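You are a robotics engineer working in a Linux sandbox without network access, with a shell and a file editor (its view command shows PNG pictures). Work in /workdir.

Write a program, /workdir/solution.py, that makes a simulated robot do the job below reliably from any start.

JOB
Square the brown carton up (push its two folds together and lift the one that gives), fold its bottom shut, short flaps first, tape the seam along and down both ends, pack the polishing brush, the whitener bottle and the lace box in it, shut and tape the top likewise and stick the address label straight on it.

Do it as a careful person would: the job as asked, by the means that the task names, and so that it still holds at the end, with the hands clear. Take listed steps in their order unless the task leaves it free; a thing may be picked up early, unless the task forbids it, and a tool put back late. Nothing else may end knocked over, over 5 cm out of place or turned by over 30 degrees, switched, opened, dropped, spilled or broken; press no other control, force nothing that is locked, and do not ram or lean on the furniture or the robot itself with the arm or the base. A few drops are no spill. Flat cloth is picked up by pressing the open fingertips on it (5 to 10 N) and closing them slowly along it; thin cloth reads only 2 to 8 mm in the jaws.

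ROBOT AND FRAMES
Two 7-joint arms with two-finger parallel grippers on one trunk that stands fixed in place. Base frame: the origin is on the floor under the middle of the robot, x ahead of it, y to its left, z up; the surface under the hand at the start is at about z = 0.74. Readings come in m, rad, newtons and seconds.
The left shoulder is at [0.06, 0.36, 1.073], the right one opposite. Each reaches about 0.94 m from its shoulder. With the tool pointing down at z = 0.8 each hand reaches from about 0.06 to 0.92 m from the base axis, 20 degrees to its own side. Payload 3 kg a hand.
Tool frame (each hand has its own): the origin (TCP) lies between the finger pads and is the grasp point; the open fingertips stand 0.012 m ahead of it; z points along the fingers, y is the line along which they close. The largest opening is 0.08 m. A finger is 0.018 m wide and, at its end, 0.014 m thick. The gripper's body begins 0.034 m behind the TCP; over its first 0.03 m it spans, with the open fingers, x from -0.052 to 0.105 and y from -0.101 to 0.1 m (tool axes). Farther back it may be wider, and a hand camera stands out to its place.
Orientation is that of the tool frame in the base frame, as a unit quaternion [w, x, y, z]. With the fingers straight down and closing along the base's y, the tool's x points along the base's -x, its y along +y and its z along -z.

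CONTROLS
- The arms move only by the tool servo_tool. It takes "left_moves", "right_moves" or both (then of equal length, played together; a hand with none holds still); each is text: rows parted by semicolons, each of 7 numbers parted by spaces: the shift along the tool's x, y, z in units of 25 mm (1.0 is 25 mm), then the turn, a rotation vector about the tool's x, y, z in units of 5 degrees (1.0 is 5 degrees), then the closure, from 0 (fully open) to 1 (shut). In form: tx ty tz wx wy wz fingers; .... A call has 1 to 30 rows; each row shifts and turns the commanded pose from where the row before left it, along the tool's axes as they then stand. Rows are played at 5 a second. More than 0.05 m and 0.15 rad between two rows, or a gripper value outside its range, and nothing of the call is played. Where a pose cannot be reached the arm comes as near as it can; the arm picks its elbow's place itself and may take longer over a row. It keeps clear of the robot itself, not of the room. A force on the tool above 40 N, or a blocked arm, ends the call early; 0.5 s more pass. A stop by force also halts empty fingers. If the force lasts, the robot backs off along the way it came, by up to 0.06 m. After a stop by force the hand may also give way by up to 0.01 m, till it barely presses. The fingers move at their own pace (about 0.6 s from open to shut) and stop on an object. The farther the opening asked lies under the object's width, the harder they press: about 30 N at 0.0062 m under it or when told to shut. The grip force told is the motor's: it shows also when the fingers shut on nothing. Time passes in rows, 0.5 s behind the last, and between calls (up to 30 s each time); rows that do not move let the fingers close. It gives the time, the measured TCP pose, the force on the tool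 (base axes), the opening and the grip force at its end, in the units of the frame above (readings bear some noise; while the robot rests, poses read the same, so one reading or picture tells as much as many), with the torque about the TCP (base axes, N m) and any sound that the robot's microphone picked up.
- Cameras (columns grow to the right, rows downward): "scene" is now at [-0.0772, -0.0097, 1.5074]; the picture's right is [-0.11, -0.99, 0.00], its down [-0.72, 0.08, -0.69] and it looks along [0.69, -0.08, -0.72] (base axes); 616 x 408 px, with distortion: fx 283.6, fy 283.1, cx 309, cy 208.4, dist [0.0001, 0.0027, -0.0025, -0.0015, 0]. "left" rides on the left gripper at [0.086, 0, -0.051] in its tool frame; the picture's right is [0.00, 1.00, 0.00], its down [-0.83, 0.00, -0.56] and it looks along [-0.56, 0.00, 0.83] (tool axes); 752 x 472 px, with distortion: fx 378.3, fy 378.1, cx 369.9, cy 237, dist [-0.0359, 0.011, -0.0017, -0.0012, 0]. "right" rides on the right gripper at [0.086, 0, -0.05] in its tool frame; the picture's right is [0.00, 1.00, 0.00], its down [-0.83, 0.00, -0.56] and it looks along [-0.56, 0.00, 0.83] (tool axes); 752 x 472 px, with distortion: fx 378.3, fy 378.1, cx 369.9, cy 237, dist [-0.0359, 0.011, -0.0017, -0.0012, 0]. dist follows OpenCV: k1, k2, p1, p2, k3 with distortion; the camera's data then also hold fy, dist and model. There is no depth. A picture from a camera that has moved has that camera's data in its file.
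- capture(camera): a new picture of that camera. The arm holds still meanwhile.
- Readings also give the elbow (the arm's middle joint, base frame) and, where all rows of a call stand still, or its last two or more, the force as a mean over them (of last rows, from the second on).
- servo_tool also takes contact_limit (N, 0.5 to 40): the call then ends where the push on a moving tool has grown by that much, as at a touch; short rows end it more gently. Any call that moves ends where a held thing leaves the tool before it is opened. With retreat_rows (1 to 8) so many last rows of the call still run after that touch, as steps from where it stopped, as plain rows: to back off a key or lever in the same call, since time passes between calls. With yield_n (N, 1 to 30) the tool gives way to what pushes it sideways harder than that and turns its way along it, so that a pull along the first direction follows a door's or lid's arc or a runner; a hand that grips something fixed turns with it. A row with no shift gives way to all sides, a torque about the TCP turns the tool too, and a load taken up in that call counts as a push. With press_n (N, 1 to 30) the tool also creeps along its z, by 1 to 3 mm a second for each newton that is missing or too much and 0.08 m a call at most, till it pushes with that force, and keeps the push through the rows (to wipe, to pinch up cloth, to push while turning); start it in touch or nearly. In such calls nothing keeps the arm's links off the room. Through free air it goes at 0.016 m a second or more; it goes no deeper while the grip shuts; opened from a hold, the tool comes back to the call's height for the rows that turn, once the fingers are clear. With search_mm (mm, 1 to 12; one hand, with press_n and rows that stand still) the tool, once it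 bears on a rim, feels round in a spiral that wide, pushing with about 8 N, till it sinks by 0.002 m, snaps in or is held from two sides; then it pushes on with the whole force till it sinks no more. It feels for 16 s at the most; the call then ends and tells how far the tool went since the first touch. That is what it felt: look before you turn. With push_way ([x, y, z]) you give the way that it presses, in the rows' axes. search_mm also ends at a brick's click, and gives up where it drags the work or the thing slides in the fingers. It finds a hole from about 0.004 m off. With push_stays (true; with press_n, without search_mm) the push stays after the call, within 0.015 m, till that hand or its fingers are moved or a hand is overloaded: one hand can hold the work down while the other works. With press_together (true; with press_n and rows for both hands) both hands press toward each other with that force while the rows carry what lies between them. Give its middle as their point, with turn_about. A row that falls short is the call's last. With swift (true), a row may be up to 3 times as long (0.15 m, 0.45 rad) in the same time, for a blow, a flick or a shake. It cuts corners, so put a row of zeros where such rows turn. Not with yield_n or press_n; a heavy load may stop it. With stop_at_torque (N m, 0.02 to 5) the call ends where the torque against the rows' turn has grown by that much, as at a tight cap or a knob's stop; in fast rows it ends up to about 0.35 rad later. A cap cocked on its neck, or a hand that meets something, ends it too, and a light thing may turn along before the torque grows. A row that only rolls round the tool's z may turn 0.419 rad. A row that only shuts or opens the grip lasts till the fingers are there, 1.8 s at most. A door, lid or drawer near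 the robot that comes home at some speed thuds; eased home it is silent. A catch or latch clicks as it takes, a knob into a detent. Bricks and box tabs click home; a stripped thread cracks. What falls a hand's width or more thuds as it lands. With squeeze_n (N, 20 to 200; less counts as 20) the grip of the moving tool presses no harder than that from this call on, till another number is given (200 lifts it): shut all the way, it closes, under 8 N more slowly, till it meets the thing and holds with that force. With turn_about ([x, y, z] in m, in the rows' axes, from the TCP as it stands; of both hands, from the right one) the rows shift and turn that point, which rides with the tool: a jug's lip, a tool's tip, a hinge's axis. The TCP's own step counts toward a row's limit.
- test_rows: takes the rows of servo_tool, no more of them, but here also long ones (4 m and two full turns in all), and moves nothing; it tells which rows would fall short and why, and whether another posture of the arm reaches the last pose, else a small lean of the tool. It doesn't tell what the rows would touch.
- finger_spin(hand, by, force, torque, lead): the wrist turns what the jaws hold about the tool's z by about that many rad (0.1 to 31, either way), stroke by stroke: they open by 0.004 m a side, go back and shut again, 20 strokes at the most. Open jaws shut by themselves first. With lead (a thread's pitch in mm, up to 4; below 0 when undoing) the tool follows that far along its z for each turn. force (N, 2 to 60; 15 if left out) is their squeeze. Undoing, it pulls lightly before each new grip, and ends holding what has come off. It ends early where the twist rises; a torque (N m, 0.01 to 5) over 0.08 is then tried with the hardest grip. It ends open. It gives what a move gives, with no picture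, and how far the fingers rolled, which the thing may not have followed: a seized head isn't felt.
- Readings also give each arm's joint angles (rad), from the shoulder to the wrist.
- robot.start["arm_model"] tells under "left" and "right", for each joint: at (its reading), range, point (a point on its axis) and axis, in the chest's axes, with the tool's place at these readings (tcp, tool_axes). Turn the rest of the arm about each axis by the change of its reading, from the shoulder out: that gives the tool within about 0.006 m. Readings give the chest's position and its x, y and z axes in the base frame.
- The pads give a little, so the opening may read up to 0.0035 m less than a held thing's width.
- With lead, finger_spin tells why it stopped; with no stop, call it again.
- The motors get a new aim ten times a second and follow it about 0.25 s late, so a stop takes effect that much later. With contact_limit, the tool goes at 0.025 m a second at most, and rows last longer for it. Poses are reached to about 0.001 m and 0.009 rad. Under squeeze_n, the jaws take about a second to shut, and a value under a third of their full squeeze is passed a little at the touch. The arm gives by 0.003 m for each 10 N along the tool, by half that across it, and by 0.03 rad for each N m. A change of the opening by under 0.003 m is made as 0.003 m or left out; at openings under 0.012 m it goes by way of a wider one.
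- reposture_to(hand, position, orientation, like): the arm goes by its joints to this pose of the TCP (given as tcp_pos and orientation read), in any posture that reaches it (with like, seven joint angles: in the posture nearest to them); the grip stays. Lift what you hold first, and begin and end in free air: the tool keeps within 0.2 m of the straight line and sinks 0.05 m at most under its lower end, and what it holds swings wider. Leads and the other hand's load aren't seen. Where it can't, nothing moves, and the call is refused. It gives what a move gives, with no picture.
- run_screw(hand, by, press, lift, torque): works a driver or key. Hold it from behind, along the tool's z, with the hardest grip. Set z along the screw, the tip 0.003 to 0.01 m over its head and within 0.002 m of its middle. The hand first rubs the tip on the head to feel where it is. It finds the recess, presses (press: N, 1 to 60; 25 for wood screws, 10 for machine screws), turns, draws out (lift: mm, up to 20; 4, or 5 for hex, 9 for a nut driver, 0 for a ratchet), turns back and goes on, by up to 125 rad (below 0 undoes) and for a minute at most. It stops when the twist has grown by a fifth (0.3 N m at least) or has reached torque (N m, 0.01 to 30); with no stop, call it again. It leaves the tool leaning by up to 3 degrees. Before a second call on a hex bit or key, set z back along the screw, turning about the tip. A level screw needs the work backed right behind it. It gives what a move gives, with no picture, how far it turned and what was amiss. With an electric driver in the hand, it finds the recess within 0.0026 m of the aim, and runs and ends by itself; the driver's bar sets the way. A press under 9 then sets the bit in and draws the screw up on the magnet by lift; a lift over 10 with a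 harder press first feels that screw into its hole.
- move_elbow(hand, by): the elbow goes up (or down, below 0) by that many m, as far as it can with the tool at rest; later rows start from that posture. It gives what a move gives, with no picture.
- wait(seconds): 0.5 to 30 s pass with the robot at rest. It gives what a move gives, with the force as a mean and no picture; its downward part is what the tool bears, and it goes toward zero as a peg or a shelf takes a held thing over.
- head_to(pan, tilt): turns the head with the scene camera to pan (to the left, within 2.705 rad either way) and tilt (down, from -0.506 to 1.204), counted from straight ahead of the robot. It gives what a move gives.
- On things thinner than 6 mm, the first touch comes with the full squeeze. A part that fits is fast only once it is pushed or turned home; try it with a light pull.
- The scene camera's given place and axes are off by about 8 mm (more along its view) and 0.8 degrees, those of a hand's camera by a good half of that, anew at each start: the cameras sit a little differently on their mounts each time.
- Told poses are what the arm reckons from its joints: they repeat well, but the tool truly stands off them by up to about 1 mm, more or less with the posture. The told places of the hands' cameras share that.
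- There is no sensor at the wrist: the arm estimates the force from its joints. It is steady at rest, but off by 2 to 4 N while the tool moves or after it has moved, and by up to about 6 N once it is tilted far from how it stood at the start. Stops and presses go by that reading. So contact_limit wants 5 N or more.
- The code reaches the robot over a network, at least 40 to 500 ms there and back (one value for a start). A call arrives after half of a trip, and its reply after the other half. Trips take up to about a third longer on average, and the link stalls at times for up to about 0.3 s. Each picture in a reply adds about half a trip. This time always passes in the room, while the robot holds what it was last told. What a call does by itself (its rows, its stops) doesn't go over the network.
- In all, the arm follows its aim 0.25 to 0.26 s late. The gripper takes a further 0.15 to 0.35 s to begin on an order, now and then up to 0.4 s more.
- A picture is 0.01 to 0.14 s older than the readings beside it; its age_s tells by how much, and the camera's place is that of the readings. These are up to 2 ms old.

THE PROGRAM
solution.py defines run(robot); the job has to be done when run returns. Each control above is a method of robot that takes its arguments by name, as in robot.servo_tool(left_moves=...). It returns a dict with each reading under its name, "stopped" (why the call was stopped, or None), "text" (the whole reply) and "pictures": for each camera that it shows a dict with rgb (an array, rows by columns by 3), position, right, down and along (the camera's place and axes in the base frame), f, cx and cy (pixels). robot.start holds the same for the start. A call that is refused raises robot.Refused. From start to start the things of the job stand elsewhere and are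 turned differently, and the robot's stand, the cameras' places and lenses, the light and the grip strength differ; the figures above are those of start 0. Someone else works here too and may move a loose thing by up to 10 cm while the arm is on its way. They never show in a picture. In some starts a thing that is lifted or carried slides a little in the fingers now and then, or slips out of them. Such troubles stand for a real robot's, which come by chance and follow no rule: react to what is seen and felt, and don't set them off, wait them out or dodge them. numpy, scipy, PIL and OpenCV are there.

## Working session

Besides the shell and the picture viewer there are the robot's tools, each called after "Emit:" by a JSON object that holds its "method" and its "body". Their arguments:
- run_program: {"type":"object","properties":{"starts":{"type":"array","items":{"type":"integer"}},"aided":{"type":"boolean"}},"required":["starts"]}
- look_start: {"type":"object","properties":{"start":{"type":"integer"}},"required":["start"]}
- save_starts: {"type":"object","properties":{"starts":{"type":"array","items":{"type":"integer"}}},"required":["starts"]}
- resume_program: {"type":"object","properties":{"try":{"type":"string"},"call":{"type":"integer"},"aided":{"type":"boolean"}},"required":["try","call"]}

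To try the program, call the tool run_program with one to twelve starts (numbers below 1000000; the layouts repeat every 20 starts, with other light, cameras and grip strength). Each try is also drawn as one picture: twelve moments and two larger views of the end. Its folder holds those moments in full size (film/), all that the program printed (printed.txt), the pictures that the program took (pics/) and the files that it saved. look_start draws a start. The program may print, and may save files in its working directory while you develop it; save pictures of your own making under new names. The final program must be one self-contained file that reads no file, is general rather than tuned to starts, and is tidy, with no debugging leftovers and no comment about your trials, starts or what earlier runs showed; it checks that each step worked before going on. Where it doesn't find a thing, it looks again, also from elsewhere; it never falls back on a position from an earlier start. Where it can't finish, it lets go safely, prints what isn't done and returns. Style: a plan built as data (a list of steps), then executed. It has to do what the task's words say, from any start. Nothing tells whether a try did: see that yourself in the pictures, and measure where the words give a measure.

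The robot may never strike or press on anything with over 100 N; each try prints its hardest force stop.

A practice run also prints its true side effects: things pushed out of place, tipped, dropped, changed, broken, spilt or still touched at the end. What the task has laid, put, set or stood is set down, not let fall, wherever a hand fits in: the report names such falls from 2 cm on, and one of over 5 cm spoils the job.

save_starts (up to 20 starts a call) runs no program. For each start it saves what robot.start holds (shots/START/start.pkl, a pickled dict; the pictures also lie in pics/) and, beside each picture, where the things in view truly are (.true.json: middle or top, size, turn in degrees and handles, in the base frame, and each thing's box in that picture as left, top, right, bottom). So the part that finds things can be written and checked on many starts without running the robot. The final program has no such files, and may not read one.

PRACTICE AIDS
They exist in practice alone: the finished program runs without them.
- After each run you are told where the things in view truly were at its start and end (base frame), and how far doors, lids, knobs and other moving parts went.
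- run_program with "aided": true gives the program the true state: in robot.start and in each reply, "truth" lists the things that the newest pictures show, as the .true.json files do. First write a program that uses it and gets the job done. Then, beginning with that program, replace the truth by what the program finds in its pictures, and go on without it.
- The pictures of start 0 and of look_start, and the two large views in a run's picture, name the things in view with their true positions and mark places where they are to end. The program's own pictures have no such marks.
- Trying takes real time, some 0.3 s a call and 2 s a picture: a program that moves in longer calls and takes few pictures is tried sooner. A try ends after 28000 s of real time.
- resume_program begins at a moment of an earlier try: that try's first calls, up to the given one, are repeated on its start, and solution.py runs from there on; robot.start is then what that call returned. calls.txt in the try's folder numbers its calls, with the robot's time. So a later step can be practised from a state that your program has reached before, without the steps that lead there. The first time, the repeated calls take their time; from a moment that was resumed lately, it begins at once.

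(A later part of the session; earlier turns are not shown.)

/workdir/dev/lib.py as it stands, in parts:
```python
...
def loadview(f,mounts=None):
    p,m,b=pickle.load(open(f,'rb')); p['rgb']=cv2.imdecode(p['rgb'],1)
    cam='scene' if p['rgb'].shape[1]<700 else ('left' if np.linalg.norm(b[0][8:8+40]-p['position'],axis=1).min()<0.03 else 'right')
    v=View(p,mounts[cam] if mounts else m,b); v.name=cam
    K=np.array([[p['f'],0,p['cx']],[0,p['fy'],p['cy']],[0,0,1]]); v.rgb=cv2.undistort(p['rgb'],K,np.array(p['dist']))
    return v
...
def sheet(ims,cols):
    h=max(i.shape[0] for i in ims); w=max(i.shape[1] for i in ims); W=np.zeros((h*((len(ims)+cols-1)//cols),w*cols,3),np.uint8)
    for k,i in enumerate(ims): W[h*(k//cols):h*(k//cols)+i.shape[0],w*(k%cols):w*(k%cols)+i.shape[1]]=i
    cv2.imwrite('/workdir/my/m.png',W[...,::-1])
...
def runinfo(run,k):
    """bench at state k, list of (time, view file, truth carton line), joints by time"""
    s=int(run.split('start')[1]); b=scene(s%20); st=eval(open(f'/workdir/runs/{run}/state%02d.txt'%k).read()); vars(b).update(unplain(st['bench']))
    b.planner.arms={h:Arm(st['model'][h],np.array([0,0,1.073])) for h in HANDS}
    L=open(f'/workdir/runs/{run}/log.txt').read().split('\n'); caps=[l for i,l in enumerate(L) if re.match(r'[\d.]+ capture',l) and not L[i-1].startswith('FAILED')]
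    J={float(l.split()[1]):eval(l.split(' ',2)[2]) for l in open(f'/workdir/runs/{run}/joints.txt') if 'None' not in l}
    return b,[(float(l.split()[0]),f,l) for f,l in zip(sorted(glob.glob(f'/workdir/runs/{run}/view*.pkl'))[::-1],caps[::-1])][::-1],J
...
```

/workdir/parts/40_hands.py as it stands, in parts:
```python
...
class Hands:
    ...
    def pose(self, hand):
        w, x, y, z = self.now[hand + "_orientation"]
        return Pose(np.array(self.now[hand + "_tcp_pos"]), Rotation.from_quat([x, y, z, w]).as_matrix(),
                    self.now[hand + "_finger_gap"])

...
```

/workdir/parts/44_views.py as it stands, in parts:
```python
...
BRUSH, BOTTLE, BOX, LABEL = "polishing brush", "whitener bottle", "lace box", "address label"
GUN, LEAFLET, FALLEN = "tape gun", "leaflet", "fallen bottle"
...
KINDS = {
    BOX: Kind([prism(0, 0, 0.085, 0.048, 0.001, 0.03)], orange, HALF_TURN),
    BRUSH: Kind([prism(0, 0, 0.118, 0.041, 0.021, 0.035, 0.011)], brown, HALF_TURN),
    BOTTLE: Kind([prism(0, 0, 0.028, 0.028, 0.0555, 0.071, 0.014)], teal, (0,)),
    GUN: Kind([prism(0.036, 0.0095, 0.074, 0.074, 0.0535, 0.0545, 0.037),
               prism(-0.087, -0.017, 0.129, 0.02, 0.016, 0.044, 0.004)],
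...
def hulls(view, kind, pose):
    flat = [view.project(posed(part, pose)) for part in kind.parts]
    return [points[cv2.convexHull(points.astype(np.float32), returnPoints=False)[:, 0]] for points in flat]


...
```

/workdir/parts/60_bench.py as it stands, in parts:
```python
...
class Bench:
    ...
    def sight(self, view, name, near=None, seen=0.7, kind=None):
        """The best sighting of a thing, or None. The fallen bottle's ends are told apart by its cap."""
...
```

```bash
cd /workdir && python3 - <<'EOF'
exec(open('/workdir/dev/lib.py').read())
b,V,J=runinfo('072_start27',5); ims=[]
for f in sorted(glob.glob('/workdir/runs/075_start27/view*.pkl'))[2:26]:
    v=loadview(f); s=b.sight(v,FALLEN,seen=0.3) if b.things.pop(BOTTLE,1) is not None else 0
    print(f[-7:-4],v.name,s and (round(float(s.match),2),round(float(s.seen),2),s.pose.round(3).tolist()))
    if v.name!='scene' and s:
        im=v.rgb.copy(); cv2.polylines(im,[hulls(v,KINDS[FALLEN],s.pose)[0].round().astype(np.int32)],True,(255,0,0)); ims.append(cv2.resize(im,(376,236)))
sheet(ims,4)
EOF
grep -c . runs/075_start27/log.txt; grep "squeeze_n': 20}\|^#=" runs/075_start27/log.txt | cut -c1-300
```

```text
003 scene (1.0, 1.14, [0.581, 0.009, 91.811])
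004 scene (0.99, 1.17, [0.581, 0.01, 90.9])
005 left (0.99, 1.05, [0.579, 0.01, 92.598])
006 scene (0.97, 1.11, [0.58, 0.01, 85.81])
007 left (0.9, 1.02, [0.58, 0.017, 91.975])
008 scene None
009 left (0.87, 1.02, [0.457, 0.013, 146.244])
010 scene (0.99, 1.08, [0.458, 0.012, 137.529])
011 scene None
012 left (0.95, 1.02, [0.455, 0.013, 136.832])
013 scene (0.99, 1.08, [0.458, 0.013, 137.539])
014 scene None
015 left (0.88, 1.02, [0.456, 0.012, 128.076])
016 scene (0.99, 1.08, [0.458, 0.013, 137.533])
017 scene None
018 left (0.94, 1.02, [0.455, 0.014, 136.584])
019 scene (0.99, 1.08, [0.458, 0.013, 137.62])
020 scene None
021 left (0.94, 1.01, [0.455, 0.013, 135.944])
022 scene (0.95, 1.1, [0.474, 0.014, -0.884])
023 right (0.86, 1.01, [0.443, -0.002, -131.557])
024 scene None
025 scene (0.97, 0.53, [0.558, -0.25, 135.734])
026 right None
219
#= 7 need t=976 real 0 cpu 0 upright 0.4579 -0.2068 yaw -129.1 sh 90.2 fl [ 1. -2. -1. -0.] | None None/None  
#= 7 make_room t=976 real 2 cpu 2 upright 0.4579 -0.2068 yaw -129.1 sh 90.2 fl [ 1. -2. -1. -0.] | None None/None  
994.1 servo_tool {'right_moves': 7, 'squeeze_n': 20} l p[0.3997, 0.5194, 1.2204] F[0.4, -1.0, -0.2] g63.9/0 r p[0.5932, -0.0132, 0.8096] F[-0.6, -0.7, 5.0] g26.7/22 []
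#= 7 pack t=1007 real 19 cpu 1 upright 0.4579 -0.2068 yaw -129.1 sh 90.2 fl [ 1. -2. -1. -0.] | [0.389, -0.148, 0.792] 50.0/90 RBF=90 BBF=90 LBF=95 brush [0.371, 0.206, 0.759]/47.0/180 bottle [0.578, 0.011, 0.761]/-178.0/90 box [0.44, -0.158, 0.762]/141.0/6
1040.6 servo_tool {'left_moves': 7, 'squeeze_n': 20} l p[0.5802, 0.0098, 0.7607] F[1.2, -0.7, -2.9] g39.9/22 r p[0.4002, -0.5199, 1.22] F[1.8, -0.2, 1.1] g0.0/17 []
1159.2 servo_tool {'left_moves': 7, 'squeeze_n': 20} l p[0.4334, 0.0338, 0.7612] F[0.9, -2.7, -1.6] g27.0/22 r p[0.4002, -0.5198, 1.2199] F[-0.2, 1.4, 0.8] g0.0/17 []
#= 7 need t=1179 real 0 cpu 0 upright 0.4603 -0.2035 yaw -129.1 sh 90.3 fl [ 1. -3. -2.  0.] | [0.389, -0.148, 0.792] 50.0/90 RBF=90 BBF=90 LBF=95 LW=88 
#= 7 make_room t=1179 real 2 cpu 2 upright 0.4603 -0.2035 yaw -129.1 sh 90.3 fl [ 1. -3. -2.  0.] | [0.389, -0.148, 0.792] 50.0/90 RBF=90 BBF=90 LBF=95 LW=88 
1202.5 servo_tool {'right_moves': 7, 'squeeze_n': 20} l p[0.4001, 0.5199, 1.2198] F[-0.2, -0.4, -1.2] g64.2/0 r p[0.4571, 0.0135, 0.8092] F[-1.1, 0.3, 6.3] g27.3/22 []
#= 7 pack t=1239 real 49 cpu 3 upright 0.4608 -0.2027 yaw -128.8 sh 90.4 fl [ 1. -2. -2. -0.] | [0.389, -0.147, 0.792] 50.0/90 LW=88 BBF=90 RBF=90 LBF=95 brush [0.371, 0.206, 0.759]/47.0/180 bottle [0.507, -0.219, 0.779]/107.0/0 box [0.44, -0.157, 0.761]/141.0/6
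#= 8 make_room t=1239 real 2 cpu 1 upright 0.4608 -0.2027 yaw -128.8 sh 90.4 fl [ 1. -2. -2. -0.] | [0.389, -0.147, 0.792] 50.0/90 LW=88 BBF=90 RBF=90 LBF=95 
#= 8 fold_short_flaps t=1288 real 41 cpu 5 upright 0.4589 -0.2031 yaw -129.1 sh 90.4 fl [ 2. 97. -2. 89.] | [0.389, -0.147, 0.792] 50.0/90  
#= 8 fold_long_flaps t=1324 real 29 cpu 2 upright 0.4598 -0.2043 yaw -129.2 sh 90.4 fl [54. 90. 53. 90.] | [0.389, -0.148, 0.792] 50.0/90  
```

View /workdir/my/m.png

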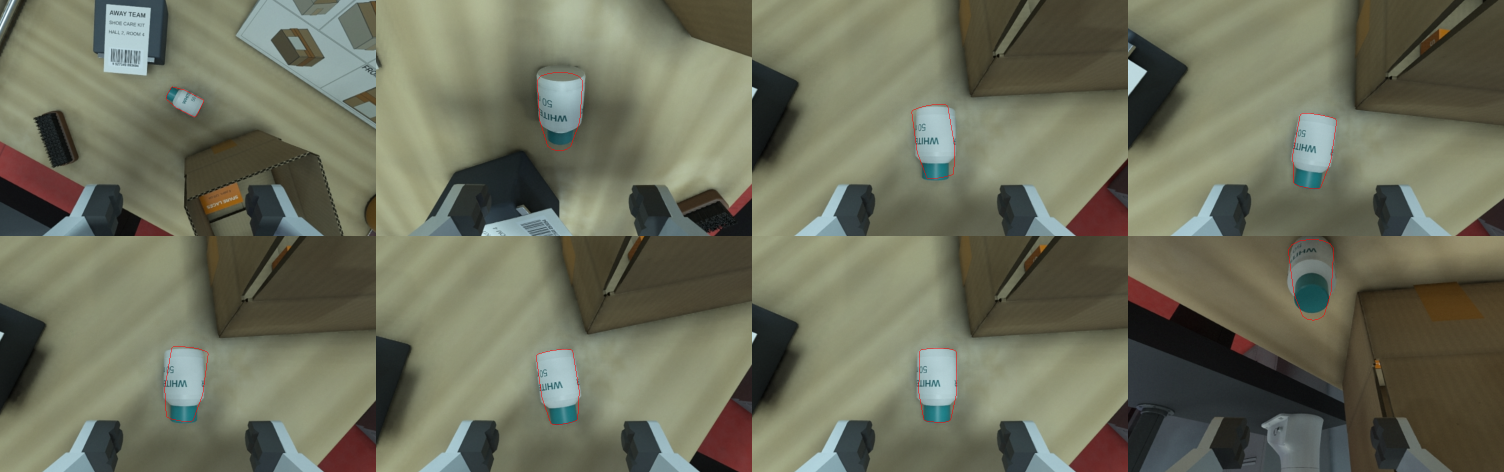

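```bash
cd /workdir && ls && wc -l parts/*
```

```text
__pycache__
dev
make.sh
mk.py
my
parts
pics
runs
shots
solution.py
start0
   122 parts/10_geometry.py
   114 parts/20_arm.py
   132 parts/30_planner.py
   244 parts/40_hands.py
   246 parts/44_views.py
   200 parts/46_carton.py
   359 parts/50_ways.py
   191 parts/60_bench.py
    59 parts/70_steps.py
   160 parts/71_handle.py
   172 parts/72_square.py
   221 parts/74_shut.py
    54 parts/76_pack.py
    77 parts/78_label.py
    72 parts/80_plan.py
  2423 total
```

```bash
cd /workdir && cat parts/10_geometry* parts/20_arm* parts/30_planner*
```

```text
import heapq
import itertools
import math
from collections import namedtuple
from functools import partial

import cv2
import numpy as np
from scipy.optimize import least_squares
from scipy.spatial.transform import Rotation

HANDS = ("left", "right")
OTHER = {"left": "right", "right": "left"}
TABLE = 0.74
TIP = 0.012
OPEN = 0.08
STIFFNESS = 2500
GENTLE, FIRM = 20, 200
X, Y, Z = np.eye(3)
CAMERA = np.array([0.086, 0, -0.05])

Pose = namedtuple("Pose", "p R gap")
Block = namedtuple("Block", "centre axes half")


class Trouble(Exception):
    """A step did not work out."""


# ---------------------------------------------------------------- geometry

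def vec(*values):
    return np.array(values, float)


def unit(v):
    return np.asarray(v, float) / np.linalg.norm(v)


def sin(degrees):
    return math.sin(math.radians(degrees))


def cos(degrees):
    return math.cos(math.radians(degrees))


def heading(degrees):
    return vec(cos(degrees), sin(degrees), 0)


def bearing(v):
    return math.degrees(math.atan2(v[1], v[0]))


def wrap(degrees, period=360):
    return (degrees + period / 2) % period - period / 2


def cross(a, b):
    return vec(a[1] * b[2] - a[2] * b[1], a[2] * b[0] - a[0] * b[2], a[0] * b[1] - a[1] * b[0])


def turn(axis, degrees):
    """The matrix of a turn about a unit axis."""
    K = np.array([[0, -axis[2], axis[1]], [axis[2], 0, -axis[0]], [-axis[1], axis[0], 0]])
    return np.eye(3) + sin(degrees) * K + (1 - cos(degrees)) * K @ K


def tool_axes(fingers, camera):
    """The tool's axes with the fingers along one direction and the camera towards another."""
    z = unit(fingers)
    x = unit(camera - z * (camera @ z))
    return np.column_stack([x, cross(z, x), z])


def leaning(towards, degrees):
    """The fingers' direction when the wrist leans from upright towards a level direction."""
    return -Z * cos(degrees) - towards * sin(degrees)


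def placed(point, R, own, gap):
    """The pose that brings a point of the tool (own, in its axes) to a point of the room."""
    return Pose(point - R @ own, R, gap)


def shifted(pose, by, gap=None):
    return Pose(pose.p + by, pose.R, pose.gap if gap is None else gap)


def alike(a, b):
    return math.dist(a.p, b.p) < 0.01 and np.trace(a.R.T @ b.R) > 2.99


def upright_block(xy, yaw, length, width, low, high):
    return Block(vec(xy[0], xy[1], (low + high) / 2), turn(Z, yaw), vec(length, width, high - low) / 2)


def lowered(block, by):
    return block._replace(centre=block.centre - by * Z)


def points_of(block):
    return block.centre + (np.array(list(itertools.product(np.linspace(-1, 1, 5), repeat=3))) * block.half) @ block.axes.T


def clearance(centres, radii, blocks):
    """The least distance from balls (... x m x 3) to any of the blocks."""
    least = np.full(centres.shape[:-2], 1.0)
    for block in blocks:
        out = np.abs((centres - block.centre) @ block.axes) - block.half
        inside = np.minimum(np.maximum(np.maximum(out[..., 0], out[..., 1]), out[..., 2]), 0)
        np.maximum(out, 0, out=out)
        least = np.minimum(least, (np.sqrt(np.einsum("...i,...i", out, out)) + inside - radii).min(-1))
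    return least


def between(a, ra, b, rb):
    """The least distance between two sets of balls."""
    square = (a * a).sum(-1)[..., :, None] + (b * b).sum(-1)[..., None, :] - 2 * a @ b.swapaxes(-1, -2)
    return (np.sqrt(np.maximum(square, 0)) - ra[:, None] - rb).min((-1, -2))


# ---------------------------------------------------------------- the arms

def _hand_balls():
    fingers = [((0, s * y, z), r) for s in (-1, 1)
               for y, z, r in ((0.007, 0.004, 0.009), (0.011, -0.009, 0.010), (0.017, -0.023, 0.012))]
    body = [((0, y, -0.055), 0.022) for y in np.linspace(-0.08, 0.08, 7)]
    body += [((0, y, -0.08), 0.028) for y in np.linspace(-0.075, 0.075, 5)]
    body += [((-0.037, 0, -0.062), 0.021), ((0.093, 0, -0.06), 0.02), ((0.06, 0, -0.075), 0.012)]
    body += [((0, y, -0.12), 0.028) for y in (-0.06, 0.06)]
    body += [((0, 0, z), 0.048) for z in (-0.125, -0.165, -0.205, -0.24)]
    centres = np.array([c for c, _ in fingers + body], float)
    spread = np.zeros_like(centres)
    spread[:len(fingers), 1] = np.sign(centres[:len(fingers), 1]) / 2
    return centres, spread, np.array([r for _, r in fingers + body])


HAND_CENTRES, HAND_SPREAD, HAND_RADII = _hand_balls()
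FINGER_BALLS = 6
NO_LOAD = (np.zeros((0, 3)), np.zeros(0))
TRUNK = Block(vec(-0.14, 0, 1.0), np.eye(3), vec(0.14, 0.11, 0.6))
FLOOR = upright_block((0.8, 0), 0, 1.2, 3, 0, TABLE)


def hand_balls(p, R, gap, load=NO_LOAD):
    """Balls that cover the hand and what it carries, for arrays of poses."""
    own = np.concatenate([HAND_CENTRES, load[0]])
    spread = np.concatenate([HAND_SPREAD, 0 * load[0]])
    own = own + np.asarray(gap)[..., None, None] * spread
    return p[..., None, :] + own @ R.swapaxes(-1, -2), np.concatenate([HAND_RADII, load[1]])


class Arm:
    """Kinematics and a ball model of one arm, for many postures at once."""

    def __init__(self, model, chest):
        self.at = np.array(model["at"])
        self.low, self.high = np.array(model["range"]).T
        self.axis = np.array([unit(a) for a in model["axis"]])
        self.point = np.array(model["point"]) + chest
        self.tcp = np.array(model["tcp"]) + chest
        self.tool = Rotation.from_matrix(np.array(model["tool_axes"]).T).as_matrix()
        self.cross = np.array([np.cross(np.eye(3), a) for a in self.axis])
        self.inward = -np.sign(self.point[0, 1])
        column = self.point[0] - np.outer([0.0, 0.1, 0.2, 0.3], Z)
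        self.bases = np.vstack([column, column * (1, -1, 1)]), np.tile((0.085, 0.072, 0.072, 0.09), 2)

    def forward(self, q):
        """Joint points, joint axes, TCP and tool axes of postures (n x 7)."""
        d = (q - self.at)[..., None, None]
        turns = np.eye(3) + np.sin(d) * self.cross + (1 - np.cos(d)) * (self.cross @ self.cross)
        R, t = np.broadcast_to(np.eye(3), (len(q), 3, 3)), np.zeros((len(q), 3))
        points, axes = np.empty((2, len(q), 7, 3))
        for i in range(7):
            points[:, i], axes[:, i] = R @ self.point[i] + t, R @ self.axis[i]
            R = R @ turns[:, i]
            t = points[:, i] - R @ self.point[i]
        return points, axes, R @ self.tcp + t, R @ self.tool

    def jacobian(self, q):
        """How each joint shifts and turns the tool, and the tool's pose."""
        points, axes, tcp, tool = self.forward(q)
        return np.concatenate([np.cross(axes, tcp[:, None] - points), 0.3 * axes], 2), tcp, tool

    def agility(self, q):
        """How far postures are from one in which the tool cannot move in some direction."""
        J = self.jacobian(q.reshape(-1, 7))[0]
        return np.sqrt(np.abs(np.linalg.eigvalsh(J.swapaxes(1, 2) @ J)[:, 0])).reshape(q.shape[:-1])

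    def solve(self, q, p, R, steps, ease=0.0):
        """Postures that reach the poses from q as the arm would, and their misses; ease draws them from the joints' ends."""
        def least_step(J, free):
            rest = error - np.einsum("nij,ni->nj", J, free)
            step = (J @ np.linalg.solve(J.swapaxes(1, 2) @ J + 2e-4 * np.eye(6), rest[..., None]))[..., 0] + free
            return step / np.maximum(1, np.abs(step).max(1, keepdims=True) / 0.6)

        for k in range(steps + 1):
            J, tcp, tool = self.jacobian(q)
            error = np.hstack([p - tcp, 0.3 * Rotation.from_matrix(R @ tool.swapaxes(1, 2)).as_rotvec()])
            if k == steps:
                return q, np.linalg.norm(error, axis=1)
            u = (2 * q - self.low - self.high) / (self.high - self.low)
            step = least_step(J, -ease * (k < steps - 3) * (0.1 * u + 3 * u ** 7))
            if not ease and k < steps - 2:
                step = least_step(self.jacobian(q + step / 2)[0], 0 * q)
            q = np.clip(q + step, self.low, self.high)

    def slack(self, q):
        """How far a posture is from the nearest end of a joint, a stretched elbow counting as one."""
        return np.minimum(np.minimum(q - self.low, self.high - q).min(-1), 0.6 * (q[..., 3] - 0.55))

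    def balls(self, q):
        """Balls that cover shoulder (2), upper arm (5), forearm (5) and wrist (2)."""
        P, A, _, _ = self.forward(q.reshape(-1, 7))
        along = A[:, 4] * np.sign(np.sum(A[:, 4] * (P[:, 4] - P[:, 3]), 1))[:, None]
        out = [(P[:, 1] + k * A[:, 1], 0.075) for k in (-0.07, 0.07)]
        out += [(P[:, 1] + k * (P[:, 2] - P[:, 1]), 0.064) for k in (0.3, 0.55, 0.8)]
        out += [(P[:, 3] + k * A[:, 3], 0.064) for k in (-0.05, 0.05)]
        out += [(P[:, 4] - k * along, 0.06) for k in (0.3, 0.23)]
        out += [(P[:, 4] - k * along + 0.075 * self.inward * A[:, 5], 0.04) for k in (0.16, 0.1, 0.05)]
        out += [(P[:, 4] + k * self.inward * A[:, 5], 0.055) for k in (0.0, 0.07)]
        centres = np.stack([c for c, _ in out], 1)
        return centres.reshape(q.shape[:-1] + (len(out), 3)), np.array([r for _, r in out])

    def room(self, q, hand, blocks):
        """The arm's clearance from the blocks, from the trunk, from both arms' bases, from itself and from its hand."""
        centres, radii = self.balls(q)
        return np.minimum.reduce([
            clearance(centres, radii, [TRUNK, *blocks]),
            between(centres[..., 7:, :], radii[7:], *self.bases),
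            between(centres[..., 9:, :], radii[9:], centres[..., :2, :], radii[:2]),
            between(*hand, *self.bases),
            between(*hand, centres[..., :11, :], radii[:11] - 0.01 * (np.arange(11) > 1))])


# ---------------------------------------------------------------- choosing postures

Way = namedtuple("Way", "poses side cost note", defaults=(0, 0.0, None))
Choice = namedtuple("Choice", "way postures balls merit")
THOROUGH = 60


def merit(slack, room):
    """1 and more is comfortable, below 0 is impossible."""
    slack, room = (slack - 0.04) / 0.2, room / 0.02
    return np.minimum(np.minimum(slack, room), 1) + 0.1 * np.clip(slack, 0, 3) + 0.05 * np.clip(room, 0, 3)


class Planner:
    """Picks, among several ways to do a step, the one that leaves the arms most room."""

    def __init__(self, start):
        chest = np.array(start["chest position"])
        self.arms = {h: Arm(start["arm_model"][h], chest) for h in HANDS}
        self.random = np.random.default_rng(0)
        self.shunned = {h: [] for h in HANDS}

    def seeds(self, hand, targets, each):
        arm = self.arms[hand]
        n = len(targets) * each
        q = self.random.uniform([0, -0.6, -1.5, 1.2, -2.2, 0.4, arm.low[6] + 0.5],
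                                [0, 0.9, 1.5, 2.6, 2.2, 2.2, arm.high[6] - 0.5], (n, 7))
        offset = np.repeat(targets, each, 0) - arm.point[0]
        q[:, 0] = arm.axis[0, 2] * np.arctan2(offset[:, 1], offset[:, 0]) - 0.7 * q[:, 2]
        return np.clip(q, arm.low, arm.high)

    def rate(self, hand, ways, blocks, bulk=(), load=NO_LOAD, each=12, close=()):
        """Follows all ways from several postures, best first.

        Nothing may touch the blocks, only fingers and load the bulk, and only the hand what is close.
        """
        arm = self.arms[hand]
        p = np.array([[pose.p for pose in way.poses] for way in ways])
        R = np.array([[pose.R for pose in way.poses] for way in ways])
        centres, radii = hand_balls(p, R, [[pose.gap for pose in way.poses] for way in ways], load)
        body = slice(FINGER_BALLS, len(HAND_RADII))
        hand_room = np.minimum(2 * clearance(centres, radii, [TRUNK, *blocks]),
                               3 * clearance(centres[..., body, :], radii[body], [FLOOR, *bulk]) + 0.012).min(1)
        index = np.flatnonzero(hand_room > 0)
        if not len(index):
            return []
        middle = p.shape[1] // 2
        q = self.seeds(hand, p[index, middle], each)
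        index = np.repeat(index, each)
        q, miss = arm.solve(q, p[index, middle], R[index, middle], 14, ease=0.15)
        track = q[:, None]
        for k in (*range(middle - 1, -1, -1), *range(1, p.shape[1]), None):
            good = (miss < 0.003) & (arm.slack(q) > 0.04)
            index, track = index[good], track[good]
            if not len(index):
                return []
            if k is not None:
                q, miss = arm.solve(track[:, -1], p[index, k], R[index, k], 3)
                miss += np.abs(q - track[:, -1]).max(1) > 1.0
                track = np.concatenate([track, q[:, None]], 1)
        track = track[:, middle:]
        room = arm.room(track, (centres[index], radii), [FLOOR, *blocks, *bulk, *close]).min(1)
        worth = merit(np.minimum(arm.slack(track), 4 * arm.agility(track)).min(1), np.minimum(room, hand_room[index]))
        worth -= np.array([way.cost for way in ways])[index] * (worth > 0) * np.minimum(worth, 1)
        worth *= 1 - 0.04 * np.abs(track[:, 0, :3]).sum(1)
        for posture in self.shunned[hand]:
            worth *= np.where(np.abs(track - posture).max(2).min(1) < 0.3, 0.4, 1)
        links, link_radii = arm.balls(track)
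        return [Choice(ways[index[i]], track[i],
                       (np.concatenate([links[i], centres[index[i]]], 1), np.concatenate([link_radii, radii])),
                       worth[i]) for i in np.argsort(-worth) if worth[i] > 0]

    def connect(self, hand, begin, end, free):
        """A chain of postures from begin to end whose legs are free, from two trees that grow towards each other, or None."""
        trees = [[[begin]], [[end]]]
        for tried in range(50):
            own, other = trees[::1 - 2 * (tried % 2)]
            tips, far_tips = (np.array([branch[-1] for branch in tree]) for tree in (own, other))
            aims = begin + (end - begin) * self.random.uniform(0, 1, (40, 1)) + self.random.normal(0, 0.3 + 0.02 * tried, (40, 7))
            roots = np.linalg.norm(aims[:, None] - tips, axis=2).argmin(1)
            steps = aims - tips[roots]
            new = tips[roots] + steps * self.random.uniform(0.2, 0.9, (40, 1)) / np.linalg.norm(steps, axis=1, keepdims=True)
            good = (self.arms[hand].slack(new) > 0.12) & free(tips[roots], new, 8)
            own += [own[root] + [q] for root, q in zip(roots[good], new[good])]
            facing = np.linalg.norm(new[good, None] - far_tips, axis=2).argmin(1)
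            for k in np.flatnonzero(free(new[good], far_tips[facing])):
                chain = own[len(tips) + k] + other[facing[k]][::-1]
                return chain[::1 - 2 * (tried % 2)]
        return None

    @staticmethod
    def pair(lefts, rights, keep=14):
        """The best two choices, one for each hand, that belong together and keep clear of each other."""
        best, best_merit = None, 0
        for side in {choice.way.side for choice in lefts}:
            L, R = (varied([c for c in choices if c.way.side == side], keep) for choices in (lefts, rights))
            if not L or not R:
                continue
            right_balls = np.array([c.balls[0] for c in R])
            for left in L:
                if left.merit <= best_merit:
                    break
                room = between(*left.balls, right_balls, R[0].balls[1]).min(1)
                own = np.array([c.merit for c in R])
                worth = np.minimum(np.minimum(own, left.merit), room / 0.02) + 0.01 * (own + left.merit) * (room > 0)
                if worth.max() > best_merit:
                    best, best_merit = {"left": left, "right": R[worth.argmax()]}, worth.max()
        return best_merit, best


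def beside(choices, centres, radii):
    """The merit and the best of the choices, given another arm that may be at any of some places (n x m x 3)."""
    best = (0, None)
    for choice in choices:
        if choice.merit <= best[0]:
            break
        room = between(choice.balls[0][:, None], choice.balls[1], centres, radii).min()
        best = max(best, (min(choice.merit, room / 0.02), choice), key=lambda rated: rated[0])
    return best


def varied(choices, keep):
    """The best few choices, leaving out those that repeat a way in nearly the same posture."""
    kept = []
    for choice in choices:
        if all(c.way is not choice.way or np.abs(c.postures[0] - choice.postures[0]).max() > 0.45 for c in kept):
            kept.append(choice)
            if len(kept) == keep:
                break
    return kept
```

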